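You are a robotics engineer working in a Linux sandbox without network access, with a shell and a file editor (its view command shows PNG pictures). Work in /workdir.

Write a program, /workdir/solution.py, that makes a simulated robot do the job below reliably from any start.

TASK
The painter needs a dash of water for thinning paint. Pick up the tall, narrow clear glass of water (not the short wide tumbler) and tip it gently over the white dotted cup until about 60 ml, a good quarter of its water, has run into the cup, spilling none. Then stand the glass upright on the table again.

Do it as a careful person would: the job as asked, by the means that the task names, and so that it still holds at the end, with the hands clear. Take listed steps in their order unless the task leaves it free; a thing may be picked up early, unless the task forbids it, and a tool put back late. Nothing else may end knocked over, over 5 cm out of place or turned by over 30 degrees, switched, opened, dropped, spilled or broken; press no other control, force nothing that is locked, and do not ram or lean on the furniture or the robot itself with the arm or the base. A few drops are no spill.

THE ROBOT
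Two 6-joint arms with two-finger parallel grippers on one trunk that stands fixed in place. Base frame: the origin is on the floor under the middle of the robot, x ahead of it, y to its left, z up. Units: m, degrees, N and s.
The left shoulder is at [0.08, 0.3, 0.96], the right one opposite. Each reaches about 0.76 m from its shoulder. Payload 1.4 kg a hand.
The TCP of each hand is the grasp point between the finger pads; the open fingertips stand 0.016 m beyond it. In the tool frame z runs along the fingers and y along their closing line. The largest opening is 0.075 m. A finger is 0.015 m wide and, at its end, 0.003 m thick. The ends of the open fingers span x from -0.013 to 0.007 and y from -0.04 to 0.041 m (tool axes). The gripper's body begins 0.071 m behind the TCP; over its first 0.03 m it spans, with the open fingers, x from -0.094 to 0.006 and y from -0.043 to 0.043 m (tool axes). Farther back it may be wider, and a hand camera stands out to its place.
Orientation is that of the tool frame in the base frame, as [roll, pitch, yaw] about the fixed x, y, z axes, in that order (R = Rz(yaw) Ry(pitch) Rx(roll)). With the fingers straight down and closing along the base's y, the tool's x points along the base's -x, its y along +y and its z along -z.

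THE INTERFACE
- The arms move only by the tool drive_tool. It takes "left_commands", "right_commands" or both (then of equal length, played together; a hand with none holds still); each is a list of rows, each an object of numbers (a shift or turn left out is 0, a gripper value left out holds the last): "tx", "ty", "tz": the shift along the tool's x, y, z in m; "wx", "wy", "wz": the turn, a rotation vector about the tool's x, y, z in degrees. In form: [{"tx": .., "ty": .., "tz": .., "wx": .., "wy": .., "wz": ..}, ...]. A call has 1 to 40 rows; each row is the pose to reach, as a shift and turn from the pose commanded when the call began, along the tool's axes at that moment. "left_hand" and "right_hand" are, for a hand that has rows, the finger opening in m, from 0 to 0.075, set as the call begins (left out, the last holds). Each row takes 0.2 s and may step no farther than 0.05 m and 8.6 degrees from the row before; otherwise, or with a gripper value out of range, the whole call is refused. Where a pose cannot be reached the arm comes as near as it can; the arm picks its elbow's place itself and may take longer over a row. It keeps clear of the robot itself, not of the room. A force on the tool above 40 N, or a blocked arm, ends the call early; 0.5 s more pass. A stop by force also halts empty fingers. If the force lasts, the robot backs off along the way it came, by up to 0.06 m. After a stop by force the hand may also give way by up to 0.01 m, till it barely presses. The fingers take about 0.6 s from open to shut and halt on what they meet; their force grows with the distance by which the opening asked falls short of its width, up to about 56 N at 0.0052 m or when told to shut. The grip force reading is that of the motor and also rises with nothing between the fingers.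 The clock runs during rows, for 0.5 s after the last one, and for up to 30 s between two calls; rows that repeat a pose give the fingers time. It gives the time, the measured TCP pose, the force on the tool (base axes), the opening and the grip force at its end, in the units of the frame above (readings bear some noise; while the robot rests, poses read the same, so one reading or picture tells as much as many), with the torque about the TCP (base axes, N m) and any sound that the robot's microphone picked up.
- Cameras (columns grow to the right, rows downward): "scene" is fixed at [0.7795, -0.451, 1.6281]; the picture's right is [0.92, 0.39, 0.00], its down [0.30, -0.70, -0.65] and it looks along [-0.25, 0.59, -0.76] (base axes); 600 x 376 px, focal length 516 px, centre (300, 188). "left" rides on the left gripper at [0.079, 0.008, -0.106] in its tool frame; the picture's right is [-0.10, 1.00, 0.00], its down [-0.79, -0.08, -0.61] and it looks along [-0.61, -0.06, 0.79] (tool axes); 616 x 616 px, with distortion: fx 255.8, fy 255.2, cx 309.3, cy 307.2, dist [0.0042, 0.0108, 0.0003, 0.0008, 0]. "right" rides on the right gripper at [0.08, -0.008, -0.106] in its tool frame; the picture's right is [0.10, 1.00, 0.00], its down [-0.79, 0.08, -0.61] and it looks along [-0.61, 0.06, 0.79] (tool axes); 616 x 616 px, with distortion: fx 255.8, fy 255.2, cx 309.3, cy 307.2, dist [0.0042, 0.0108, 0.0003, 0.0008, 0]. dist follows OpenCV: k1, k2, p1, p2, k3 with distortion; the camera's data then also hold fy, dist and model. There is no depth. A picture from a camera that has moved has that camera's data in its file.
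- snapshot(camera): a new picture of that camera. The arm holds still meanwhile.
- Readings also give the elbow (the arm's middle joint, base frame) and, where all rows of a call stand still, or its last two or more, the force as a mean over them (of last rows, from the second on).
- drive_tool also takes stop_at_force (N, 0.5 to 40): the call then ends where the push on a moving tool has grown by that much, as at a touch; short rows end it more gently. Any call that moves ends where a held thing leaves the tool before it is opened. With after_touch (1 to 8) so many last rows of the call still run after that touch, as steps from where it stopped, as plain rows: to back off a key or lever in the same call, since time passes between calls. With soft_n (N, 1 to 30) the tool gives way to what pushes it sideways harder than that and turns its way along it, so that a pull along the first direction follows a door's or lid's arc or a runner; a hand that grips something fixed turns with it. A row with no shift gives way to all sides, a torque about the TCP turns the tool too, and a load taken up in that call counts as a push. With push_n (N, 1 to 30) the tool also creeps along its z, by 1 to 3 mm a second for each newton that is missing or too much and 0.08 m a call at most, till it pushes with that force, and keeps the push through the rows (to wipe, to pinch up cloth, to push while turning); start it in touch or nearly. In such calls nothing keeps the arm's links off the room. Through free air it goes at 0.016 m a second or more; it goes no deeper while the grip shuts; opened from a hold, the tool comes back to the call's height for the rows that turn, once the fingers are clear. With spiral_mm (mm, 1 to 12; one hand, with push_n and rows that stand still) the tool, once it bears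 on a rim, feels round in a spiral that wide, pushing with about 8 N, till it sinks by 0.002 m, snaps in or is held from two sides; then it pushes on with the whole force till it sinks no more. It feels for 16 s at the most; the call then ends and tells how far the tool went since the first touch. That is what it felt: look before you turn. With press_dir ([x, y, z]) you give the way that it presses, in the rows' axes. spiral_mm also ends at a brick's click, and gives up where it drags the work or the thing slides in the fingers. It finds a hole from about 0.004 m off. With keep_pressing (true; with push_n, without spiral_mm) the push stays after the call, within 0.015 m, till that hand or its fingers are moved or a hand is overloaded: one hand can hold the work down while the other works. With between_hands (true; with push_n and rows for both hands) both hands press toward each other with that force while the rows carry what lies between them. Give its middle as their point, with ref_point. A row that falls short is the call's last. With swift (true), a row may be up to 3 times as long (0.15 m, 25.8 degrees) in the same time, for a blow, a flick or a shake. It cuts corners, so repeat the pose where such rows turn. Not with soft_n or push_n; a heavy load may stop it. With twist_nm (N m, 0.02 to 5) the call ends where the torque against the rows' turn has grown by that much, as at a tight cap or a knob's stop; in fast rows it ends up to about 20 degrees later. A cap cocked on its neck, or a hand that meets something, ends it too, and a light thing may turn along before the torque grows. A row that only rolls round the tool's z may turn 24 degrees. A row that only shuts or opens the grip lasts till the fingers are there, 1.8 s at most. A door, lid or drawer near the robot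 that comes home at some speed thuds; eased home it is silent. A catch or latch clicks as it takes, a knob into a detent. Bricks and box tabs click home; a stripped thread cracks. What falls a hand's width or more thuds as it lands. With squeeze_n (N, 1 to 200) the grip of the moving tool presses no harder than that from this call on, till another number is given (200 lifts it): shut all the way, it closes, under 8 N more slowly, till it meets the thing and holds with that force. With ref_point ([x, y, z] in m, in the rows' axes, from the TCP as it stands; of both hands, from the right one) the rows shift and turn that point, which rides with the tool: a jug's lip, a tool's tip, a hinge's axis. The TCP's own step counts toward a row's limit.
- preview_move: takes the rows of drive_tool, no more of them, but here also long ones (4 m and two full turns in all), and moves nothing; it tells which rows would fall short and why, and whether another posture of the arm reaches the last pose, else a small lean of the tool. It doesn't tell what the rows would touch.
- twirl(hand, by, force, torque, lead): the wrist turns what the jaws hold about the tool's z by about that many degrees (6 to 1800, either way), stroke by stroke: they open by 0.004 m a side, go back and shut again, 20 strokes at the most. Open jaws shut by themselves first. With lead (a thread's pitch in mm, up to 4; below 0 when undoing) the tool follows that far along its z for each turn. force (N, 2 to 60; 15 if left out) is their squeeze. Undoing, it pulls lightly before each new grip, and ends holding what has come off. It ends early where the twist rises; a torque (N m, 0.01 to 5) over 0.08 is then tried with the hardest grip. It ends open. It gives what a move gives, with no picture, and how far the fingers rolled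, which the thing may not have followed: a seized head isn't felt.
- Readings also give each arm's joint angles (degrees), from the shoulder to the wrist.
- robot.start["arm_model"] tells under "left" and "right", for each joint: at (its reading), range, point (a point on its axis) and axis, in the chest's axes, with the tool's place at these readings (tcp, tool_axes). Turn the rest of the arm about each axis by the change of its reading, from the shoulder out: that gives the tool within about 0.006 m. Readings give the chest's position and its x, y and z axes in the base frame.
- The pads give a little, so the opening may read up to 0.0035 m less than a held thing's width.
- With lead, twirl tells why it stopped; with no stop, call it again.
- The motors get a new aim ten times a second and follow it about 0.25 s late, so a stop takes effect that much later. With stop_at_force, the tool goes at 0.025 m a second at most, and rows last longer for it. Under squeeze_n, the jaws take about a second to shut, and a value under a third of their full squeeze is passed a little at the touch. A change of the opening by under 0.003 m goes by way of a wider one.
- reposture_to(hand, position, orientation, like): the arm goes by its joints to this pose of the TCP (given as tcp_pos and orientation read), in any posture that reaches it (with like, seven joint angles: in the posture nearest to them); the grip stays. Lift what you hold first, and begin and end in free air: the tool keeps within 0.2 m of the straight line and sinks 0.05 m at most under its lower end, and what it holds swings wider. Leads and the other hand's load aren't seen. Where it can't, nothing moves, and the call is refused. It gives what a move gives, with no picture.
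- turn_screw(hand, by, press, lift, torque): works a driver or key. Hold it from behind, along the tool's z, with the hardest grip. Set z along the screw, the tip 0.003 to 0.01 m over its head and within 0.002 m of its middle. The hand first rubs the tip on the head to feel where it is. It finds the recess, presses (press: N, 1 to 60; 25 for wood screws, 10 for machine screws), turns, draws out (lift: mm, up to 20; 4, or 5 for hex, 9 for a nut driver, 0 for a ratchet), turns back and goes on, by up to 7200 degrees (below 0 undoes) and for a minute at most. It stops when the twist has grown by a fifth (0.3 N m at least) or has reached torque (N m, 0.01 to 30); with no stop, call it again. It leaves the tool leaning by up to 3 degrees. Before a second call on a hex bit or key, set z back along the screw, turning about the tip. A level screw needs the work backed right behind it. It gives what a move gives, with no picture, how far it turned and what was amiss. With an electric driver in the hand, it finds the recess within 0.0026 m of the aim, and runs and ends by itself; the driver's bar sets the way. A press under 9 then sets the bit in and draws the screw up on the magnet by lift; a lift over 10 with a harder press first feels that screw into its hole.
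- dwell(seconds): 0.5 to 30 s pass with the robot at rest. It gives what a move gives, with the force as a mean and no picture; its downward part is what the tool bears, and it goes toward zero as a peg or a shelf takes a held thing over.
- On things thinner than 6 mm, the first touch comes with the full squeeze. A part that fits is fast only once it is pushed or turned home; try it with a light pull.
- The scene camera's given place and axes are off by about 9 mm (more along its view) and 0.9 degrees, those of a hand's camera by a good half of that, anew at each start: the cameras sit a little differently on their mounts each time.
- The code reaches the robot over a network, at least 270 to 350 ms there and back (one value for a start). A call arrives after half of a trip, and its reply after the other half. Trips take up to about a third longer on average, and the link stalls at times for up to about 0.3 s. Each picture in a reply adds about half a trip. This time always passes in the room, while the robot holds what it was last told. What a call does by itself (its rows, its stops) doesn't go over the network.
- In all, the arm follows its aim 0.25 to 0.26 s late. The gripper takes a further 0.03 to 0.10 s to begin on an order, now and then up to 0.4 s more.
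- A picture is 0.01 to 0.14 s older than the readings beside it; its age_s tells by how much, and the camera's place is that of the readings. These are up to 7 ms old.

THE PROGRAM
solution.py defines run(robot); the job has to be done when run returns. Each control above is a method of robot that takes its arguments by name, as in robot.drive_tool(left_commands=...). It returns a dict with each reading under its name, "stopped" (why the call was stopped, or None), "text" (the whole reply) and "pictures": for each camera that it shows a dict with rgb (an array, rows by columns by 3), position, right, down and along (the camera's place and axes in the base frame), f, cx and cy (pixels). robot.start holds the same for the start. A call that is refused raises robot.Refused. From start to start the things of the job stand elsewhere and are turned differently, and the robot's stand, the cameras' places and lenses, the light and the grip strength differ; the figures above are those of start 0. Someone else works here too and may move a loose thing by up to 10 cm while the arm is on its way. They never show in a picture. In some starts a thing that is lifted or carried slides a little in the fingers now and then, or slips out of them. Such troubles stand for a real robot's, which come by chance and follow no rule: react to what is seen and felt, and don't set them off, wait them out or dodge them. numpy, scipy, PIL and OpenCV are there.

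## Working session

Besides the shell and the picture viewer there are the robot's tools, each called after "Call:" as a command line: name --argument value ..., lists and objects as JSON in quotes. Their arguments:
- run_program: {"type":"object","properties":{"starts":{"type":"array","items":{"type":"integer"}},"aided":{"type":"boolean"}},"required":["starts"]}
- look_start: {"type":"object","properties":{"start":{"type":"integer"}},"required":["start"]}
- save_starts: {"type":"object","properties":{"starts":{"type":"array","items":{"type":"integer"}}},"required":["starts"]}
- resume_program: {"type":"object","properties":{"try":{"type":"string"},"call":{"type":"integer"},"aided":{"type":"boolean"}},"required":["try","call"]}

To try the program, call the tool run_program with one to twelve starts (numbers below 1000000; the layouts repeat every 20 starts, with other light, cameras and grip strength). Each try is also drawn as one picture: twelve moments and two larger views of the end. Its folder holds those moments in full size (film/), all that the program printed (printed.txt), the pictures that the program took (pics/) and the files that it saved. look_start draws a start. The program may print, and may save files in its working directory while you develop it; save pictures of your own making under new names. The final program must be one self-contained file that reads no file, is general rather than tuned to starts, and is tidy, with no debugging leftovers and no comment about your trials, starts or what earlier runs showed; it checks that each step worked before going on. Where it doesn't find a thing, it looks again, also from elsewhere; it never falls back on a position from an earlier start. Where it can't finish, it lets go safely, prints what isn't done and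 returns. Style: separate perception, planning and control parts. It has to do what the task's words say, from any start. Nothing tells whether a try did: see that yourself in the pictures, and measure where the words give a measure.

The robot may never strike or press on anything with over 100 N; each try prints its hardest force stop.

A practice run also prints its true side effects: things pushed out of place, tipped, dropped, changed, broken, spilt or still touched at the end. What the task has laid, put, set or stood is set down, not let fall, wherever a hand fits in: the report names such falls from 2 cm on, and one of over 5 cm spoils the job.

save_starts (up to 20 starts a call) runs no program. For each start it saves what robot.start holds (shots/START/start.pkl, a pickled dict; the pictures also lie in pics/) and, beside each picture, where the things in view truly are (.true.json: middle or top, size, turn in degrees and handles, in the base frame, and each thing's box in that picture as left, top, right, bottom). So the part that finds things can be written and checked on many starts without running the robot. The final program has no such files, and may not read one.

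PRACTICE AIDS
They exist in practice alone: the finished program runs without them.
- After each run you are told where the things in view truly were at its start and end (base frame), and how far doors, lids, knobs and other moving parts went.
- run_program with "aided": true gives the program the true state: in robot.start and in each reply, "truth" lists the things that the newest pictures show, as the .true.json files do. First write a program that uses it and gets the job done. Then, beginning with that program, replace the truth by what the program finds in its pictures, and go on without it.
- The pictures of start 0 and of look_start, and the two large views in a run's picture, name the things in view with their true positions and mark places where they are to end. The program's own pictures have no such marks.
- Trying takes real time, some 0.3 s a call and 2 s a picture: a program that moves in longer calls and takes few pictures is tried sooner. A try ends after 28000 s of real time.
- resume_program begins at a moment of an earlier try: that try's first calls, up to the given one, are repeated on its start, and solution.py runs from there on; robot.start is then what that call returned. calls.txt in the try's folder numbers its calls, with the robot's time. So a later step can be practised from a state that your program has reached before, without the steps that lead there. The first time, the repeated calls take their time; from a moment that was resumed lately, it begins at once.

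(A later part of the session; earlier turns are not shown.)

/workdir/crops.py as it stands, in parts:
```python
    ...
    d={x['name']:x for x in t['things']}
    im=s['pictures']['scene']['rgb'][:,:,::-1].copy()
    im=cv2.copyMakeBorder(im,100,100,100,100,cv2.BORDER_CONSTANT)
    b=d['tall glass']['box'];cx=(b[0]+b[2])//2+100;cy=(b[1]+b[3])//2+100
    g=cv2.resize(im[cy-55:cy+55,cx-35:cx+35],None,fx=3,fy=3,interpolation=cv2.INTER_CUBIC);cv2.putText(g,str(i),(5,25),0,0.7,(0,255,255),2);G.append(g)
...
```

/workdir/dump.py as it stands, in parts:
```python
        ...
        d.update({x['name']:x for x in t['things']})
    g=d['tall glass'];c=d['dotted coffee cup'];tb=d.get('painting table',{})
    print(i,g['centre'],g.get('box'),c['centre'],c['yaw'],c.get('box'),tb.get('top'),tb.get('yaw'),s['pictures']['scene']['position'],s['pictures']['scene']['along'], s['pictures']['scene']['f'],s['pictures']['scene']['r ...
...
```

View /tmp/g.png

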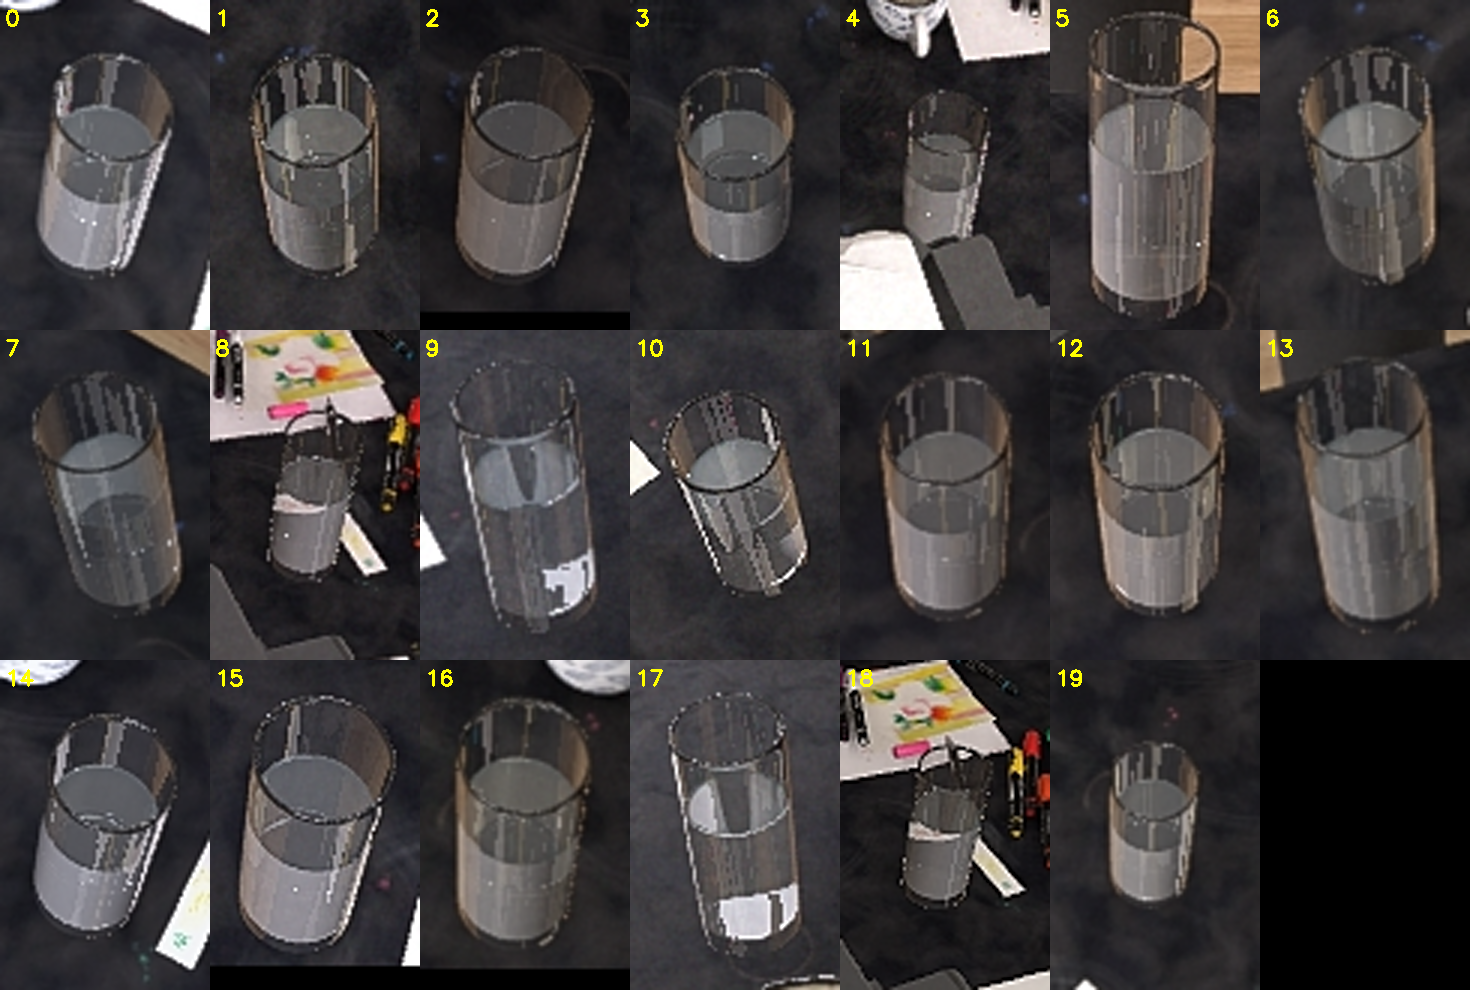

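```bash
mkdir -p /workdir/dev; cd /workdir/dev; cat > kin.py <<'E'
import numpy as np
from scipy.spatial.transform import Rotation as Rot
def rot(axis,deg):
    a=np.asarray(axis,float); a=a/np.linalg.norm(a); t=np.radians(deg)
    K=np.array([[0,-a[2],a[1]],[a[2],0,-a[0]],[-a[1],a[0],0]])
    return np.eye(3)+np.sin(t)*K+(1-np.cos(t))*K@K
def pose(R,p):
    T=np.eye(4);T[:3,:3]=R;T[:3,3]=p;return T
def rpy(R): return Rot.from_matrix(R).as_euler('xyz',degrees=True)
def from_rpy(e): return Rot.from_euler('xyz',e,degrees=True).as_matrix()
def rotvec(R): return np.degrees(Rot.from_matrix(R).as_rotvec())
class Chain:
    def __init__(s,start,hand):
        m=start['arm_model'][hand]; c=np.array(start['chest position'])
        s.idx=[i for i,a in enumerate(m['axis']) if np.linalg.norm(a)>0.5]
        s.at=np.array(m['at'])[s.idx]; s.axis=np.array(m['axis'])[s.idx]; s.point=np.array(m['point'])[s.idx]+c
        s.lim=np.array(m['range'])[s.idx]
        R=np.array(m['tool_axes']).T; U,_,V=np.linalg.svd(R)
        s.T0=pose(U@V,np.array(m['tcp'])+c)
    def fk(s,q):
        R=np.eye(3);p=np.zeros(3);ax=[];pt=[]
        for a,o,d in zip(s.axis,s.point,q-s.at):
            ax.append(R@a);pt.append(R@o+p)
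            r=rot(a,d); p=p+R@(o-r@o); R=R@r
        return pose(R,p)@s.T0,np.array(ax),np.array(pt)
    def ik(s,T,q0,it=60):
        q=np.array(q0,float)
        for _ in range(it):
            C,ax,pt=s.fk(q)
            e=np.r_[T[:3,3]-C[:3,3],0.2*np.radians(rotvec(T[:3,:3]@C[:3,:3].T))]
            if np.linalg.norm(e)<2e-4: break
            J=np.vstack([np.cross(ax,C[:3,3]-pt).T,0.2*ax.T])
            dq=np.degrees(J.T@np.linalg.solve(J@J.T+1e-4*np.eye(6),e))
            dq*=min(1,20/np.abs(dq).max())
            q=np.clip(q+dq,s.lim[:,0],s.lim[:,1])
        return q,np.linalg.norm(e)
def side_R(yaw,pitch):
    return rot([0,0,1],yaw)@rot([0,1,0],pitch)@np.array([[0,0,1],[0,1,0],[-1,0,0]],float)
E
cat > t1.py <<'E'
from kin import *
import pickle
s=pickle.load(open('../shots/0/start.pkl','rb'))
np.set_printoptions(precision=3,suppress=True,linewidth=200)
ch=Chain(s,'right')
print(side_R(0,90),side_R(0,0))
for g in ([0.526,-0.151],[0.728,-0.018],[0.6,0.04]):
  yaw=np.degrees(np.arctan2(g[1]+.3,g[0]-.06))
  for p in (0,10,20,30,40):
    q,e=ch.ik(pose(side_R(yaw,p),[g[0],g[1],0.85]),[yaw,50,90,-20,90,0])
    print(g,p,q,round(e,4),ch.fk(q)[2][2:4].ravel())
E
python3 t1.py
```

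```text
[[-1.  0.  0.]
 [ 0.  1.  0.]
 [-0.  0. -1.]] [[ 0.  0.  1.]
 [ 0.  1.  0.]
 [-1.  0.  0.]]
[0.526, -0.151] 0 [ 17.74   45.828 139.263 -88.     90.001   0.008] 0.0389 [ 0.259 -0.236  1.144  0.295 -0.225  0.895]
[0.526, -0.151] 10 [ 17.74   36.288 137.999 -74.281  90.001   0.009] 0.0001 [ 0.228 -0.246  1.173  0.308 -0.221  0.935]
[0.526, -0.151] 20 [ 17.74   29.351 133.593 -52.943  90.001   0.009] 0.0 [ 0.202 -0.255  1.19   0.325 -0.215  0.973]
[0.526, -0.151] 30 [ 17.74   26.076 126.181 -32.264  90.      0.01 ] 0.0001 [ 0.189 -0.259  1.197  0.349 -0.208  1.008]
[0.526, -0.151] 40 [ 17.739  26.363 116.3   -12.667  90.      0.01 ] 0.0 [ 0.191 -0.258  1.197  0.378 -0.198  1.038]
[0.728, -0.018] 0 [ 22.893  74.119  62.88  -46.999  89.998   0.008] 0.0 [ 0.312 -0.193  1.032  0.507 -0.111  0.894]
[0.728, -0.018] 10 [ 22.893  70.991  58.867 -29.862  89.998   0.008] 0.0001 [ 0.308 -0.195  1.046  0.517 -0.107  0.935]
[0.728, -0.018] 20 [22.893 72.163 47.083 -9.249 89.998  0.008] 0.0 [ 0.31  -0.195  1.041  0.534 -0.1    0.973]
[0.728, -0.018] 30 [22.893 82.876 17.853 18.703 89.998  0.008] 0.0041 [ 0.32  -0.19   0.993  0.552 -0.092  1.006]
[0.728, -0.018] 40 [22.893 84.337 10.    33.099 89.998  0.009] 0.0341 [ 0.32  -0.19   0.986  0.55  -0.093  1.027]
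[0.6, 0.04] 0 [ 32.199  59.08   97.774 -66.855  89.996   0.008] 0.0 [ 0.268 -0.169  1.096  0.397 -0.088  0.894]
[0.6, 0.04] 10 [ 32.199  53.863  95.644 -49.508  89.996   0.008] 0.0 [ 0.257 -0.176  1.116  0.406 -0.082  0.935]
[0.6, 0.04] 20 [ 32.199  51.264  89.47  -30.735  89.996   0.007] 0.0 [ 0.251 -0.18   1.125  0.422 -0.072  0.973]
[0.6, 0.04] 30 [ 32.199  51.828  79.043 -10.877  89.996   0.007] 0.0 [ 0.252 -0.179  1.123  0.442 -0.059  1.008]
[0.6, 0.04] 40 [32.199 56.264 63.253 10.471 89.996  0.007] 0.0001 [ 0.263 -0.172  1.107  0.468 -0.043  1.038]
```

```bash
cd /workdir/dev; cat > mot.py <<'E'
class Arm:
    def __init__(s,robot,hand):
        s.robot=robot;s.hand=hand;s.last=robot.start;s.cmd=s.meas()
    def meas(s):
        return pose(from_rpy(s.last[s.hand+'_orientation']),s.last[s.hand+'_tcp_pos'])
    def repost(s,T):
        s.last=s.robot.reposture_to(hand=s.hand,position=[float(v) for v in T[:3,3]],orientation=[float(v) for v in rpy(T[:3,:3])]);s.cmd=T.copy();return s.last
    def follow(s,Ts,width=None,**kw):
        for k in range(0,len(Ts),40):
            inv=np.linalg.inv(s.cmd);rows=[]
            for T in Ts[k:k+40]:
                D=inv@T
                rows.append(dict(zip(('tx','ty','tz','wx','wy','wz'),[float(v) for v in np.r_[D[:3,3],rotvec(D[:3,:3])]])))
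            a={s.hand+'_commands':rows}
            if width is not None:a[s.hand+'_hand']=width
            s.last=s.robot.drive_tool(**a,**kw);s.cmd=Ts[k:k+40][-1].copy()
            if s.last['stopped']: print('STOP',s.last['stopped']);break
        return s.last
    def line(s,T,step=0.02,turn=5,**kw):
        rv=rotvec(T[:3,:3]@s.cmd[:3,:3].T);d=T[:3,3]-s.cmd[:3,3]
        n=int(max(1,np.ceil(np.linalg.norm(d)/step),np.ceil(np.linalg.norm(rv)/turn)))
        Ts=[pose(Rot.from_rotvec(np.radians(rv)*k/n).as_matrix()@s.cmd[:3,:3],s.cmd[:3,3]+d*k/n) for k in range(1,n+1)]
        return s.follow(Ts,**kw)
    def show(s,tag=''):
        M=s.meas();L=s.last;h=s.hand
        print(tag,'t',L['clock'],'cmd',s.cmd[:3,3].round(4),'err',((M[:3,3]-s.cmd[:3,3])*1000).round(1),rotvec(M[:3,:3]@s.cmd[:3,:3].T).round(2),'F',L[h+'_wrist_force'],L[h+'_torque'],'w',L[h+'_width'],L[h+'_grasp_force'],'q',L[h+'_joint angles'])
def thing(rep,name):
    t=rep.get('truth')
    if isinstance(t,dict): t=t.get('things',t)
    for x in t or []:
        if x['name']==name: return x
E
cat > e1.py <<'E'
def run(robot):
    np.set_printoptions(precision=4,suppress=True,linewidth=200)
    print(type(robot.start['truth']))
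    g=np.array(thing(robot.start,'tall glass')['centre']);c=np.array(thing(robot.start,'dotted coffee cup')['centre'])
    A=Arm(robot,'right')
    yaw=np.degrees(np.arctan2(g[1]+.3,g[0]-.06));R=side_R(yaw,20);u=np.array([np.cos(np.radians(yaw)),np.sin(np.radians(yaw)),0])
    G=np.array([g[0],g[1],0.85])
    A.repost(pose(R,G-0.16*u+[0,0,0.08]));A.show('pre');print(A.last['text'],A.last.keys())
    A.line(pose(R,G-0.10*u));A.show('pre2');print(A.last['text'],A.last['pictures'].keys())
    for cam in('right','scene'):
        r=robot.snapshot(camera=cam);print(r['text'],r.keys(),thing(r,'tall glass'))
    A.line(pose(R,G-0.05*u),step=0.01);A.show('pre3')
    robot.snapshot(camera='right')
    A.line(pose(R,G),step=0.01);A.show('at')
    r=robot.snapshot(camera='right');print(thing(r,'tall glass'))
    A.follow([A.cmd]*4,width=0.0);A.show('grip')
    r=robot.snapshot(camera='right');print(thing(r,'tall glass'))
    A.line(pose(R,G+[0,0,0.06]),step=0.01);A.show('lift')
    r=robot.snapshot(camera='right');print(thing(r,'tall glass'))
    r=robot.snapshot(camera='scene');print(thing(r,'tall glass'))
E
cat kin.py mot.py e1.py > ../solution.py
```

```text
(no output)
```

Call:
run_program --starts '[3]' --aided true

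```text
start 3: the program ran to its end; ended at 15 s after 13 calls; force stops 0; side effects: brush jar is still touched; picture: runs/002_start3/film.png
truly, at the start (base frame, m): tall glass middle [0.526, -0.151, 0.835], turned -123.0 degrees; dotted coffee cup middle [0.543, 0.15, 0.798], turned -105.0 degrees; painting table top [0.82, 0.2, 0.76], turned -90.0 degrees; title card middle [0.675, -0.375, 0.762], its own corners [[0.635, -0.313, 0.76], [0.639, -0.44, 0.76], [0.715, -0.437, 0.76], [0.711, -0.31, 0.76]], 100% lying open; eraser middle [0.7, -0.27, 0.766], turned -164.0 degrees; daisy sketch card middle [0.69, -0.185, 0.762], its own corners [[0.641, -0.144, 0.76], [0.634, -0.217, 0.76], [0.739, -0.226, 0.76], [0.745, -0.153, 0.76]], 100% lying open; plum paint marker middle [0.744, 0.263, 0.767], turned -125.0 degrees; white paint marker middle [0.758, 0.249, 0.768], turned -155.0 degrees; plum marker cap middle [0.763, 0.307, 0.769], turned -126.0 degrees; ink pad middle [0.71, -0.525, 0.768], turned -90.0 degrees; white marker cap middle [0.775, 0.294, 0.769], turned -155.0 degrees; blank watercolour card middle [0.7, 0.535, 0.761], its own corners [[0.645, 0.568, 0.76], [0.65, 0.495, 0.76], [0.755, 0.502, 0.76], [0.75, 0.576, 0.76]], 100% lying open; stained backing sheet middle [0.776, 0.23, 0.76], its own corners [[0.666, 0.335, 0.76], [0.644, 0.155, 0.761], [0.887, 0.125, 0.761], [0.909, 0.306, 0.76]], 100% lying open; drawing pencil middle [0.79, -0.33, 0.764], turned -78.0 degrees; dark blue marker cap middle [0.792, 0.378, 0.767], turned -37.0 degrees; pink marker cap middle [0.778, 0.161, 0.768], turned 147.0 degrees
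truly, at the end (base frame, m): tall glass middle [0.499, -0.16, 0.841], turned -122.0 degrees; dotted coffee cup middle [0.543, 0.15, 0.798], turned -105.0 degrees; painting table top [0.82, 0.2, 0.76], turned -90.0 degrees; daisy sketch card middle [0.69, -0.185, 0.762], its own corners [[0.641, -0.144, 0.76], [0.634, -0.217, 0.76], [0.739, -0.226, 0.76], [0.745, -0.153, 0.76]], 100% lying open; eraser middle [0.7, -0.27, 0.766], turned -164.0 degrees; title card middle [0.675, -0.375, 0.762], its own corners [[0.635, -0.313, 0.76], [0.639, -0.44, 0.76], [0.715, -0.437, 0.76], [0.711, -0.31, 0.76]], 100% lying open; paper test strip middle [0.762, 0.019, 0.761], its own corners [[0.749, 0.098, 0.76], [0.754, -0.06, 0.76], [0.776, -0.059, 0.76], [0.77, 0.098, 0.76]], 100% lying open; drawing pencil middle [0.79, -0.33, 0.764], turned -78.0 degrees; plum paint marker middle [0.744, 0.263, 0.767], turned -125.0 degrees; gold marker cap middle [0.852, -0.096, 0.768], turned -124.0 degrees; white paint marker middle [0.758, 0.249, 0.768], turned -155.0 degrees; plum marker cap middle [0.763, 0.307, 0.769], turned -126.0 degrees; orange paint marker middle [0.848, 0.006, 0.767], turned -123.0 degrees; white marker cap middle [0.775, 0.294, 0.769], turned -155.0 degrees; blank watercolour card middle [0.7, 0.535, 0.761], its own corners [[0.645, 0.568, 0.76], [0.65, 0.495, 0.76], [0.755, 0.502, 0.76], [0.75, 0.576, 0.76]], 100% lying open; stained backing sheet middle [0.776, 0.23, 0.76], its own corners [[0.666, 0.335, 0.76], [0.644, 0.155, 0.761], [0.887, 0.125, 0.761], [0.909, 0.306, 0.76]], 100% lying open
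158.4, -64.5, 90.4, 0.0]
clock: 3.6
left_tcp_pos: [0.3979, 0.2995, 0.8859]
left_orientation: [179.5, 0.3, 179.4]
left_wrist_force: [-0.8, -0.1, 0.3]
left_torque: [-0.01, 0.03, -0.02]
left_width: 0.075
left_grasp_force: 0.1
left_joint angles: [0.3, 26.6, 0.0, 93.2, 59.9, 90.5, -0.3]
left_elbow: [0.1981, 0.2989, 1.196]
right_tcp_pos: [0.4277, -0.1816, 0.8495]
right_orientation: [-179.7, 69.6, -162.0]
right_wrist_force: [-2.6, -1.2, 3.7]
right_torque: [-0.08, 0.06, 0.0]
right_width: 0.075
right_grasp_force: 0.0
right_joint angles: [18.0, 16.4, 0.0, 158.4, -64.5, 90.4, 0.0]
right_elbow: [0.1499, -0.2709, 1.213]
right joints allow a turn about the tool's z of: [110.0, -110.0]
chest position: [-0.0001, 0.0001, 0.96]
chest axes: [[1.0, 0.0, 0.0], [0.0, 1.0, 0.0], [0.0, 0.0, 1.0]] dict_keys([])
taken dict_keys(['stopped', 'text', 'taken', 'truth', 'pictures']) {'name': 'tall glass', 'centre': [0.526, -0.151, 0.835], 'size': [0.064, 0.062, 0.15], 'yaw': -123.0, 'tilt': 0, 'foot_top_z': [0.76, 0.91]}
taken dict_keys(['stopped', 'text', 'taken', 'truth', 'pictures']) {'name': 'tall glass', 'centre': [0.526, -0.151, 0.835], 'size': [0.064, 0.062, 0.15], 'yaw': -123.0, 'tilt': 0, 'foot_top_z': [0.76, 0.91]}
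pre3 t 6.6 cmd [ 0.4784 -0.1662  0.85  ] err [-1.4 -0.1  3.5] [ 0.09 -0.6  -0.01] F [-4.6, -1.1, 1.9] [0.01, -0.16, -0.01] w 0.075 0.0 q [17.9, 22.4, 0.0, 146.7, -59.7, 90.3, 0.0]
at t 8.9 cmd [ 0.526 -0.151  0.85 ] err [-0.5 -0.3  3. ] [ 0.12 -0.7  -0.11] F [-5.3, -1.5, 3.1] [-0.01, -0.09, 0.01] w 0.075 0.1 q [17.8, 28.9, 0.0, 134.1, -53.7, 90.2, 0.0]
{'name': 'tall glass', 'centre': [0.526, -0.151, 0.835], 'size': [0.064, 0.062, 0.15], 'yaw': -123.0, 'tilt': 0, 'foot_top_z': [0.76, 0.91]}
grip t 11.2 cmd [ 0.526 -0.151  0.85 ] err [-0.1  0.4  3.4] [ 0.18 -0.78  0.18] F [-2.5, -0.8, 2.7] [-0.11, 0.13, -0.04] w 0.0622 49.9 q [17.8, 28.9, 0.0, 134.1, -53.8, 89.9, -0.1]
{'name': 'tall glass', 'centre': [0.526, -0.152, 0.835], 'size': [0.064, 0.062, 0.15], 'yaw': -123.0, 'tilt': 0, 'foot_top_z': [0.76, 0.91]}
lift t 13.8 cmd [ 0.526 -0.151  0.91 ] err [-23.8  -6.3 -48.2] [-2.84  8.65  0.28] F [-0.1, -0.7, -9.1] [0.05, -0.13, 0.06] w 0.0622 49.9 q [17.9, 20.2, 0.0, 132.7, -33.8, 89.9, -0.1]
{'name': 'tall glass', 'centre': [0.499, -0.16, 0.841], 'size': [0.064, 0.062, 0.15], 'yaw': -122.0, 'tilt': 10, 'foot_top_z': [0.76, 0.923]}
{'name': 'tall glass', 'centre': [0.499, -0.16, 0.841], 'size': [0.064, 0.062, 0.15], 'yaw': -122.0, 'tilt': 10, 'foot_top_z': [0.76, 0.923]}
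```

```bash
cd /workdir/runs/002_start3; ls . pics film; cat calls.txt | cut -c1-200; grep -E '^(pre|at|grip|lift)' printed.txt; python3 -c "
import cv2,glob,numpy as np
f=sorted(glob.glob('pics/*right.png'));print(f)
ims=[cv2.imread(x) for x in f[-5:]]
ims=[ims[0],ims[2],ims[3],ims[4]]
cv2.imwrite('/tmp/a.png',np.vstack([np.hstack(ims[:2]),np.hstack(ims[2:4])]))"
```

```text
.:
calls.txt
film
film.png
pics
printed.txt
solution.py

film:
00_0s.png
01_0s.png
02_4s.png
03_4s.png
04_4s.png
05_11s.png
06_11s.png
07_15s.png
08_15s.png
09_15s.png
10_15s.png
11_15s.png

pics:
000_left.json
000_left.png
000_right.json
000_right.png
000_scene.json
000_scene.png
003_right.json
003_right.png
004_scene.json
004_scene.png
006_right.json
006_right.png
008_right.json
008_right.png
011_right.json
011_right.png
013_right.json
013_right.png
014_scene.json
014_scene.png
1 1.7 s reposture_to
2 3.6 s drive_tool
3 3.9 s snapshot
4 4.4 s snapshot
5 6.6 s drive_tool
6 6.9 s snapshot
7 8.9 s drive_tool
8 9.2 s snapshot
9 11.2 s drive_tool
10 11.6 s snapshot
11 13.8 s drive_tool
12 14.1 s snapshot
13 14.6 s snapshot
pre t 1.7 cmd [ 0.3736 -0.1997  0.93  ] err [ 1.7 -0.3 -0.6] [-0.22  0.35 -0.31] F [4.4, 0.6, 0.6] [0.02, 0.12, 0.02] w 0.075 0.1 q [17.8, -22.9, 0.0, 162.8, -29.6, 90.3, 0.0]
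pre2 t 3.6 cmd [ 0.4308 -0.1815  0.85  ] err [-3.1 -0.1 -0.5] [-0.22  0.35 -0.01] F [-2.6, -1.2, 3.7] [-0.08, 0.06, 0.0] w 0.075 0.0 q [18.0, 16.4, 0.0, 158.4, -64.5, 90.4, 0.0]
pre3 t 6.6 cmd [ 0.4784 -0.1662  0.85  ] err [-1.4 -0.1  3.5] [ 0.09 -0.6  -0.01] F [-4.6, -1.1, 1.9] [0.01, -0.16, -0.01] w 0.075 0.0 q [17.9, 22.4, 0.0, 146.7, -59.7, 90.3, 0.0]
at t 8.9 cmd [ 0.526 -0.151  0.85 ] err [-0.5 -0.3  3. ] [ 0.12 -0.7  -0.11] F [-5.3, -1.5, 3.1] [-0.01, -0.09, 0.01] w 0.075 0.1 q [17.8, 28.9, 0.0, 134.1, -53.7, 90.2, 0.0]
grip t 11.2 cmd [ 0.526 -0.151  0.85 ] err [-0.1  0.4  3.4] [ 0.18 -0.78  0.18] F [-2.5, -0.8, 2.7] [-0.11, 0.13, -0.04] w 0.0622 49.9 q [17.8, 28.9, 0.0, 134.1, -53.8, 89.9, -0.1]
lift t 13.8 cmd [ 0.526 -0.151  0.91 ] err [-23.8  -6.3 -48.2] [-2.84  8.65  0.28] F [-0.1, -0.7, -9.1] [0.05, -0.13, 0.06] w 0.0622 49.9 q [17.9, 20.2, 0.0, 132.7, -33.8, 89.9, -0.1]
['pics/000_right.png', 'pics/003_right.png', 'pics/006_right.png', 'pics/008_right.png', 'pics/011_right.png', 'pics/013_right.png']
```

View /tmp/a.png

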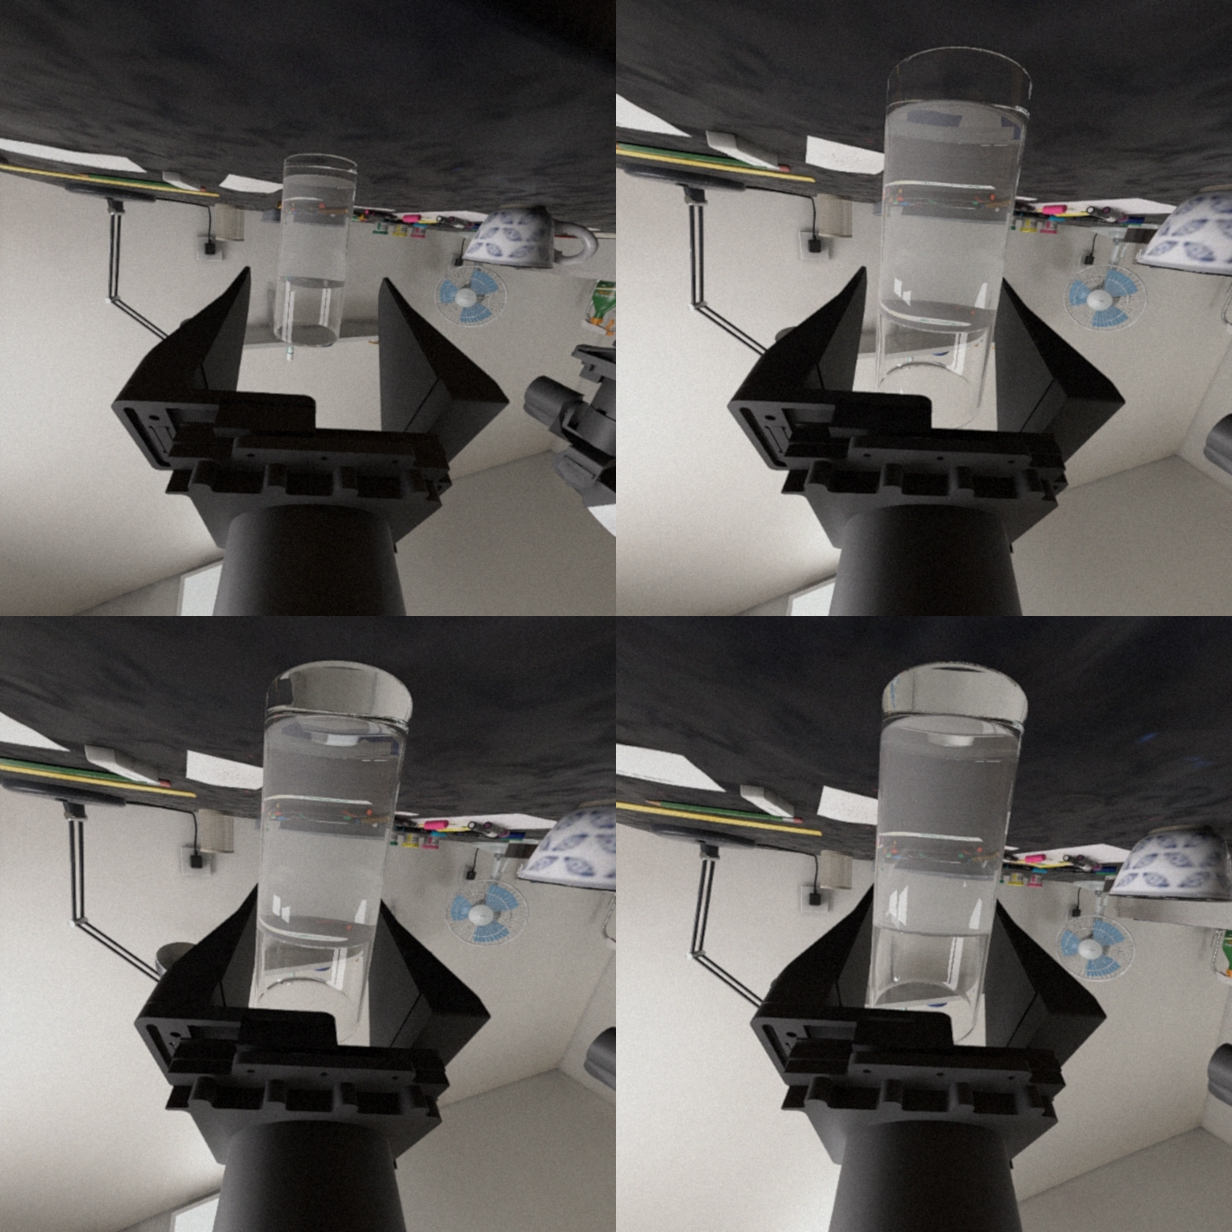

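```bash
cd /workdir/dev; cat > t2.py <<'E'
from kin import *
import pickle
s=pickle.load(open('../shots/3/start.pkl','rb'))
np.set_printoptions(precision=3,suppress=True,linewidth=200)
ch=Chain(s,'right')
g=[0.526,-0.151];yaw=np.degrees(np.arctan2(g[1]+.3,g[0]-.06))
for z,qm in ((0.85,[17.8, 28.9, 134.1, -53.8, 89.9, -0.1]),(0.91,[17.9, 20.2, 132.7, -33.8, 89.9, -0.1])):
    q,e=ch.ik(pose(side_R(yaw,20),[g[0],g[1],z]),[yaw,50,90,-20,90,0])
    T,ax,pt=ch.fk(np.array(qm))
    print(q,np.array(qm)-q,T[:3,3],np.cross(ax,T[:3,3]-pt)@[0,0,-1])
E
python3 t2.py
```

```text
[ 17.71   29.322 133.602 -52.916  89.98   -0.003] [ 0.09  -0.422  0.498 -0.884 -0.08  -0.097] [ 0.525 -0.15   0.854] [0.    0.469 0.341 0.212 0.    0.   ]
[ 17.71   17.616 131.04  -38.65   89.98   -0.003] [ 0.19   2.584  1.66   4.85  -0.08  -0.097] [ 0.502 -0.157  0.862] [0.    0.445 0.354 0.189 0.    0.   ]
```

```bash
cd /workdir/dev; cat > mot.py <<'E'
import pickle
LOG=[]
KP=np.array([80,80,80,10,10,10.])
class Arm:
    def __init__(s,robot,hand):
        s.robot=robot;s.hand=hand;s.last=robot.start;s.ch=Chain(robot.start,hand);s.cmd=s.meas();s.des=s.cmd.copy()
        s.q=s.ch.at.copy();s.W=0.;s.com=np.zeros(3);s.bias=np.zeros(6)
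    def meas(s):
        return pose(from_rpy(s.last[s.hand+'_orientation']),s.last[s.hand+'_tcp_pos'])
    def sag(s,q,W):
        T,ax,pt=s.ch.fk(q);c=T[:3,:3]@s.com+T[:3,3]
        return np.degrees(np.cross(ax,c-pt)@[0,0,-W]/KP)
    def repost(s,T):
        s.last=s.robot.reposture_to(hand=s.hand,position=[float(v) for v in T[:3,3]],orientation=[float(v) for v in rpy(T[:3,:3])]);s.cmd=T.copy();s.des=T.copy()
        s.q=s.ch.ik(T,np.array(s.last[s.hand+'_joint angles'])[s.ch.idx])[0];s.qc=s.q.copy();return s.last
    def follow(s,Ts,width=None,W=None,**kw):
        Cs=[];W0=s.W;W1=W0 if W is None else W
        for k,T in enumerate(Ts):
            s.q,e=s.ch.ik(T,s.q)
            if e>2e-3: print('ik',e,s.q)
            s.qc=s.q-s.sag(s.q,W0+(W1-W0)*(k+1)/len(Ts))+s.bias
            Cs.append(s.ch.fk(s.qc)[0])
        s.W=W1;s.des=Ts[-1].copy();Ts=Cs
        for k in range(0,len(Ts),40):
            inv=np.linalg.inv(s.cmd);rows=[]
            for T in Ts[k:k+40]:
                D=inv@T
                rows.append(dict(zip(('tx','ty','tz','wx','wy','wz'),[float(v) for v in np.r_[D[:3,3],rotvec(D[:3,:3])]])))
            a={s.hand+'_commands':rows}
            if width is not None:a[s.hand+'_hand']=width
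            s.last=s.robot.drive_tool(**a,**kw);s.cmd=Ts[k:k+40][-1].copy()
            if s.last['stopped']: print('STOP',s.last['stopped']);break
        return s.last
    def line(s,T,step=0.02,turn=5,**kw):
        rv=rotvec(T[:3,:3]@s.des[:3,:3].T);d=T[:3,3]-s.des[:3,3]
        n=int(max(1,np.ceil(np.linalg.norm(d)/step),np.ceil(np.linalg.norm(rv)/turn)))
        Ts=[pose(Rot.from_rotvec(np.radians(rv)*k/n).as_matrix()@s.des[:3,:3],s.des[:3,3]+d*k/n) for k in range(1,n+1)]
        return s.follow(Ts,**kw)
    def show(s,tag='',cams=()):
        M=s.meas();L=s.last;h=s.hand
        qm=s.ch.ik(M,s.q)[0]
        g=None
        for c in cams:
            r=s.robot.snapshot(camera=c);g=thing(r,'tall glass') or g
        LOG.append(dict(tag=tag,cmd=s.cmd,des=s.des,M=M,qm=qm,qc=s.qc,q=s.q,g=g,rep={k:v for k,v in L.items() if k not in('pictures','truth')}))
        pickle.dump(LOG,open('log.pkl','wb'))
        extra=[l for l in L['text'].split('\n') if not l.startswith(('left','right','chest','clock'))]
        with open('out.txt','a') as f:
            print(tag,'t',L['clock'],'err',((M[:3,3]-s.des[:3,3])*1000).round(1),'dq',(qm-s.q).round(1),'q',qm.round(0),'F',L[h+'_wrist_force'],'w',L[h+'_width'],{k:v for k,v in (g or {}).items() if k not in ('name','size','box')},extra,file=f)
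def thing(rep,name):
    t=rep.get('truth')
    if isinstance(t,dict): t=t.get('things',t)
    for x in t or []:
        if x['name']==name: return x
E
cat > e2.py <<'E'
def run(robot):
    np.set_printoptions(precision=4,suppress=True,linewidth=200)
    g=np.array(thing(robot.start,'tall glass')['centre']);c=np.array(thing(robot.start,'dotted coffee cup')['centre'])
    A=Arm(robot,'right')
    yaw=np.degrees(np.arctan2(g[1]+.3,g[0]-.06));R=side_R(yaw,20);u=np.array([np.cos(np.radians(yaw)),np.sin(np.radians(yaw)),0])
    G=np.array([g[0],g[1],0.84])
    A.repost(pose(R,G-0.14*u+[0,0,0.06]))
    A.line(pose(R,G-0.08*u))
    A.line(pose(R,G),step=0.01);A.show('at')
    A.follow([A.des]*4,width=0.0);A.show('grip',['scene'])
    Gl=pose(rot([0,0,1],yaw),[g[0],g[1],0.76]); X=np.linalg.inv(Gl)@A.meas()
    A.com=(np.linalg.inv(X)@[0,0,0.06,1])[:3]
    A.des=A.meas()
    A.follow([A.des]*5,W=5.3);A.show('load',['scene'])
    A.line(pose(rot([0,0,1],yaw),[g[0],g[1],0.80])@X,step=0.01);A.show('lift',['scene','right'])
    py=np.degrees(np.arctan2(c[1]-0.05+.3,c[0]-.06))-10
    Rz=rot([0,0,1],py);d=Rz[:,1]
    def P(th):
        Rg=Rz@rot([1,0,0],-th)
        back=np.interp(th,[0,45,58],[0.085,0.04,0.015]);hh=np.interp(th,[0,45,58],[0.19,0.135,0.115])
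        lip=np.array([c[0],c[1],0.76+hh])-back*d
        return pose(Rg,lip-Rg@[0,0.031,0.15])@X
    A.line(P(0),step=0.015);A.show('th0',['scene','right'])
    th=0
    for t in (30,50,56,60,63,66,68,70,72,60,30,0):
        n=int(np.ceil(abs(t-th)/(3 if min(t,th)<50 else 1)))
        A.follow([P(x) for x in np.linspace(th,t,n+1)[1:]]);th=t
        A.show('th%d'%t,['right','scene'])
        if t==70:
            A.last=robot.dwell(seconds=3);A.show('dwell',['right','scene'])
    A.line(pose(rot([0,0,1],yaw),[g[0],g[1],0.785])@X,step=0.015);A.show('back',['scene','right'])
    A.line(pose(rot([0,0,1],yaw),[g[0],g[1],0.758])@X,step=0.005);A.show('down',['scene'])
    A.follow([A.des]*5,W=0);A.show('unload',['scene'])
    A.follow([A.des]*4,width=0.075);A.show('open',['scene'])
    A.line(pose(R,G-0.08*u),step=0.01);A.show('away',['scene','right'])
E
cat kin.py mot.py e2.py > ../solution.py
```

```text
(no output)
```

Call:
run_program --starts '[3]' --aided true

```text
start 3: the program ran to its end; ended at 76 s after 64 calls; force stops 0; side effects: none; picture: runs/003_start3/film.png
truly, at the start (base frame, m): tall glass middle [0.526, -0.151, 0.835], turned -123.0 degrees; dotted coffee cup middle [0.543, 0.15, 0.798], turned -105.0 degrees; painting table top [0.82, 0.2, 0.76], turned -90.0 degrees; title card middle [0.675, -0.375, 0.762], its own corners [[0.635, -0.313, 0.76], [0.639, -0.44, 0.76], [0.715, -0.437, 0.76], [0.711, -0.31, 0.76]], 100% lying open; eraser middle [0.7, -0.27, 0.766], turned -164.0 degrees; daisy sketch card middle [0.69, -0.185, 0.762], its own corners [[0.641, -0.144, 0.76], [0.634, -0.217, 0.76], [0.739, -0.226, 0.76], [0.745, -0.153, 0.76]], 100% lying open; plum paint marker middle [0.744, 0.263, 0.767],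 turned -125.0 degrees; white paint marker middle [0.758, 0.249, 0.768], turned -155.0 degrees; plum marker cap middle [0.763, 0.307, 0.769], turned -126.0 degrees; ink pad middle [0.71, -0.525, 0.768], turned -90.0 degrees; white marker cap middle [0.775, 0.294, 0.769], turned -155.0 degrees; blank watercolour card middle [0.7, 0.535, 0.761], its own corners [[0.645, 0.568, 0.76], [0.65, 0.495, 0.76], [0.755, 0.502, 0.76], [0.75, 0.576, 0.76]], 100% lying open; stained backing sheet middle [0.776, 0.23, 0.76], its own corners [[0.666, 0.335, 0.76], [0.644, 0.155, 0.761], [0.887, 0.125, 0.761], [0.909, 0.306, 0.76]], 100% lying open; drawing pencil middle [0.79, -0.33, 0.764], turned -78.0 degrees; dark blue marker cap middle [0.792, 0.378, 0.767], turned -37.0 degrees; pink marker cap middle [0.778, 0.161, 0.768], turned 147.0 degrees
truly, at the end (base frame, m): tall glass middle [0.526, -0.151, 0.835], turned -123.0 degrees; dotted coffee cup middle [0.543, 0.15, 0.798], turned -104.0 degrees; painting table top [0.82, 0.2, 0.76], turned -90.0 degrees; daisy sketch card middle [0.69, -0.185, 0.762], its own corners [[0.641, -0.144, 0.76], [0.634, -0.217, 0.76], [0.739, -0.226, 0.76], [0.745, -0.153, 0.76]], 100% lying open; eraser middle [0.7, -0.27, 0.766], turned -164.0 degrees; title card middle [0.675, -0.375, 0.762], its own corners [[0.635, -0.313, 0.76], [0.639, -0.44, 0.76], [0.715, -0.437, 0.76], [0.711, -0.31, 0.76]], 100% lying open; plum paint marker middle [0.744, 0.263, 0.767], turned -125.0 degrees; paper test strip middle [0.762, 0.019, 0.761], its own corners [[0.749, 0.098, 0.76], [0.754, -0.06, 0.76], [0.776, -0.059, 0.76], [0.77, 0.098, 0.76]], 100% lying open; drawing pencil middle [0.79, -0.33, 0.764], turned -78.0 degrees; white paint marker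 middle [0.758, 0.249, 0.768], turned -155.0 degrees; plum marker cap middle [0.763, 0.307, 0.769], turned -126.0 degrees; white marker cap middle [0.775, 0.294, 0.769], turned -155.0 degrees; blank watercolour card middle [0.7, 0.535, 0.761], its own corners [[0.645, 0.568, 0.76], [0.65, 0.495, 0.76], [0.755, 0.502, 0.76], [0.75, 0.576, 0.76]], 100% lying open; stained backing sheet middle [0.776, 0.23, 0.76], its own corners [[0.666, 0.335, 0.76], [0.644, 0.155, 0.761], [0.887, 0.125, 0.761], [0.909, 0.306, 0.76]], 100% lying open; gold marker cap middle [0.852, -0.096, 0.768], turned -124.0 degrees; dark blue marker cap middle [0.792, 0.378, 0.767], turned -37.0 degrees
```

```bash
cd /workdir/runs/003_start3; cat out.txt | sed 's/  */ /g'; ls pics/*png | tr '\n' ' '
```

```text
at t 6.2 err [-0.6 -0.8 5.4] dq [-0.1 -0.8 0.6 -0.6 -0. -0. ] q [ 18. 31. 134. -56. 90. -0.] F [-2.4, -1.9, 2.4] w 0.075 {} []
grip t 8.1 err [-0.7 0.8 5.1] dq [ 0. -0.8 0.5 -0.4 -0.3 -0.1] q [ 18. 31. 134. -56. 90. -0.] F [-3.6, -0.9, 1.4] w 0.062 {'centre': [0.526, -0.152, 0.835], 'yaw': -123.0, 'tilt': 0, 'foot_top_z': [0.76, 0.91]} []
load t 10.4 err [0.7 0.5 2.3] dq [ 0.1 -0.1 0.1 -0.4 0.1 -0. ] q [ 18. 31. 134. -56. 90. -0.] F [-0.2, -0.1, -4.9] w 0.062 {'centre': [0.526, -0.152, 0.835], 'yaw': -123.0, 'tilt': 0, 'foot_top_z': [0.76, 0.91]} []
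lift t 12.7 err [-0.1 0.1 -3.4] dq [ 0. 0.7 0.3 -1.2 0. -0.1] q [ 18. 23. 133. -47. 90. -0.] F [0.6, -0.4, -9.4] w 0.062 {'centre': [0.526, -0.152, 0.869], 'yaw': -123.0, 'tilt': 0, 'foot_top_z': [0.794, 0.944]} []
th0 t 17.6 err [ 1.5 -0.1 11.4] dq [-0. -1.1 0.6 -1.3 0.2 -0.1] q [ 34. 47. 88. -27. 94. 1.] F [-10.5, -6.3, -1.5] w 0.062 {'centre': [0.603, 0.046, 0.882], 'yaw': -111.0, 'tilt': 1, 'foot_top_z': [0.806, 0.957]} []
th30 t 21.4 err [ 0.1 -1.6 7. ] dq [-0.2 -1.1 0.6 0.1 -0.5 0.1] q [ 39. 51. 87. -30. 108. -25.] F [-5.5, -4.7, -3.1] w 0.062 {'centre': [0.603, 0.043, 0.864], 'yaw': -114.0, 'tilt': 30, 'foot_top_z': [0.777, 0.951]} []
th50 t 24.6 err [-0.3 -2.6 5.1] dq [-0.3 -1.2 1. 0.2 -0.5 -0. ] q [ 44. 56. 84. -36. 118. -45.] F [-4.5, -3.8, -2.3] w 0.062 {'centre': [0.598, 0.053, 0.86], 'yaw': -121.0, 'tilt': 50, 'foot_top_z': [0.778, 0.942]} []
th56 t 27.6 err [ 1.1 -1.9 6.8] dq [-0.3 -1.2 0.4 0.9 -0.3 0.5] q [ 45. 59. 82. -38. 121. -50.] F [-7.2, -9.7, -1.2] w 0.062 {'centre': [0.595, 0.062, 0.861], 'yaw': -124.0, 'tilt': 56, 'foot_top_z': [0.782, 0.94]} []
th60 t 30.2 err [ 0.3 -0.9 6.9] dq [-0.1 -1.1 0.3 1. -0.1 0.2] q [ 46. 60. 81. -39. 123. -55.] F [-4.7, -5.6, -1.3] w 0.062 {'centre': [0.593, 0.066, 0.863], 'yaw': -127.0, 'tilt': 60, 'foot_top_z': [0.788, 0.939]} []
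th63 t 32.6 err [ 0.8 -0.1 7.4] dq [-0.1 -0.9 0.1 0.6 -0. 0.2] q [ 46. 60. 81. -41. 124. -58.] F [-4.5, -4.9, -2.2] w 0.062 {'centre': [0.594, 0.067, 0.868], 'yaw': -129.0, 'tilt': 63, 'foot_top_z': [0.794, 0.941]} []
th66 t 35.0 err [ 1.6 -0.5 10.6] dq [-0.2 -1.2 0.4 -0. -0.3 -0. ] q [ 47. 60. 81. -42. 124. -62.] F [2.3, 0.9, -4.8] w 0.062 {'centre': [0.595, 0.066, 0.875], 'yaw': -131.0, 'tilt': 66, 'foot_top_z': [0.804, 0.945]} []
th68 t 37.3 err [ 1.3 -1.4 10.3] dq [-0.2 -1.4 0.6 0.1 -0.3 0.2] q [ 47. 60. 81. -43. 124. -64.] F [-4.6, -5.3, -0.9] w 0.062 {'centre': [0.595, 0.066, 0.878], 'yaw': -132.0, 'tilt': 68, 'foot_top_z': [0.809, 0.947]} []
th70 t 39.5 err [ 1.7 -2.3 9. ] dq [-0.3 -1.2 0.5 0.2 -0.2 0.2] q [ 47. 61. 81. -44. 125. -66.] F [-6.9, -7.3, -1.1] w 0.062 {'centre': [0.596, 0.064, 0.88], 'yaw': -134.0, 'tilt': 70, 'foot_top_z': [0.812, 0.947]} []
dwell t 44.3 err [ 1.7 -1.9 9.8] dq [-0.3 -1.2 0.5 -0. -0.2 0.1] q [ 47. 61. 81. -44. 125. -66.] F [-3.5, -4.1, -2.7] w 0.062 {'centre': [0.595, 0.065, 0.88], 'yaw': -134.0, 'tilt': 70, 'foot_top_z': [0.813, 0.947]} []
th72 t 46.5 err [ 2.1 -1.3 12.3] dq [-0.3 -1.3 0.4 -0.3 -0.3 0.1] q [ 47. 61. 81. -45. 125. -68.] F [-6.6, -9.1, 0.6] w 0.062 {'centre': [0.596, 0.066, 0.886], 'yaw': -135.0, 'tilt': 72, 'foot_top_z': [0.821, 0.951]} []
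th60 t 50.8 err [0.7 3.4 7.5] dq [ 0.3 0.2 -0.6 -1.4 0.6 -0.7] q [ 47. 61. 80. -42. 123. -56.] F [3.0, 4.9, -6.9] w 0.062 {'centre': [0.592, 0.073, 0.863], 'yaw': -128.0, 'tilt': 61, 'foot_top_z': [0.788, 0.938]} []
th30 t 54.6 err [2.2 4.5 5.2] dq [ 0.3 0.5 -0.4 -2. 0.4 -0.4] q [ 40. 53. 86. -32. 109. -26.] F [3.2, 3.0, -7.5] w 0.062 {'centre': [0.604, 0.052, 0.862], 'yaw': -114.0, 'tilt': 31, 'foot_top_z': [0.774, 0.949]} []
th0 t 58.5 err [4.3 4.2 3.5] dq [ 0.1 0.8 -0.7 -1.8 0.1 -0.3] q [ 34. 49. 87. -27. 94. 1.] F [4.8, 4.3, -7.4] w 0.062 {'centre': [0.604, 0.052, 0.872], 'yaw': -110.0, 'tilt': 1, 'foot_top_z': [0.796, 0.948]} []
back t 63.3 err [3.3 0.4 0.5] dq [-0.1 0.6 -0.5 -0.8 0. 0. ] q [ 18. 26. 133. -51. 90. -0.] F [5.0, 2.5, -7.1] w 0.062 {'centre': [0.528, -0.15, 0.857], 'yaw': -123.0, 'tilt': 0, 'foot_top_z': [0.782, 0.932]} []
down t 66.4 err [ 6.5 1.8 12.8] dq [ 0. -0.8 -0.7 -0.5 0.2 0.1] q [ 18. 30. 133. -56. 90. -0.] F [-0.3, -0.4, 0.0] w 0.062 {'centre': [0.532, -0.149, 0.844], 'yaw': -123.0, 'tilt': 1, 'foot_top_z': [0.768, 0.92]} []
unload t 68.7 err [0.4 0. 2.2] dq [ 0. -0.4 -0.1 0.5 0.1 0.1] q [ 18. 31. 134. -55. 90. -0.] F [-0.9, 0.3, 1.1] w 0.062 {'centre': [0.527, -0.151, 0.835], 'yaw': -123.0, 'tilt': 0, 'foot_top_z': [0.76, 0.91]} []
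open t 71.9 err [0.3 0.7 2.2] dq [ 0.1 -0.4 -0.1 0.3 0.2 0.1] q [ 18. 31. 134. -56. 90. -0.] F [-0.1, 0.0, 0.2] w 0.075 {'centre': [0.526, -0.151, 0.835], 'yaw': -123.0, 'tilt': 0, 'foot_top_z': [0.76, 0.91]} []
away t 74.8 err [-0.4 1.1 -5.2] dq [ 0.1 0.8 -0.4 0.5 -0.2 0. ] q [ 18. 23. 153. -65. 90. -0.] F [3.5, 1.4, -4.7] w 0.075 {'centre': [0.526, -0.151, 0.835], 'yaw': -123.0, 'tilt': 0, 'foot_top_z': [0.76, 0.91]} []
pics/000_left.png pics/000_right.png pics/000_scene.png pics/006_scene.png pics/008_scene.png pics/010_scene.png pics/011_right.png pics/013_scene.png pics/014_right.png pics/016_right.png pics/017_scene.png pics/019_right.png pics/020_scene.png pics/022_right.png pics/023_scene.png pics/025_right.png pics/026_scene.png pics/028_right.png pics/029_scene.png pics/031_right.png pics/032_scene.png pics/034_right.png pics/035_scene.png pics/037_right.png pics/038_scene.png pics/040_right.png pics/041_scene.png pics/043_right.png pics/044_scene.png pics/046_right.png pics/047_scene.png pics/049_right.png pics/050_scene.png pics/052_right.png pics/053_scene.png pics/055_scene.png pics/056_right.png pics/058_scene.png pics/060_scene.png pics/062_scene.png pics/064_scene.png pics/065_right.png 
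```

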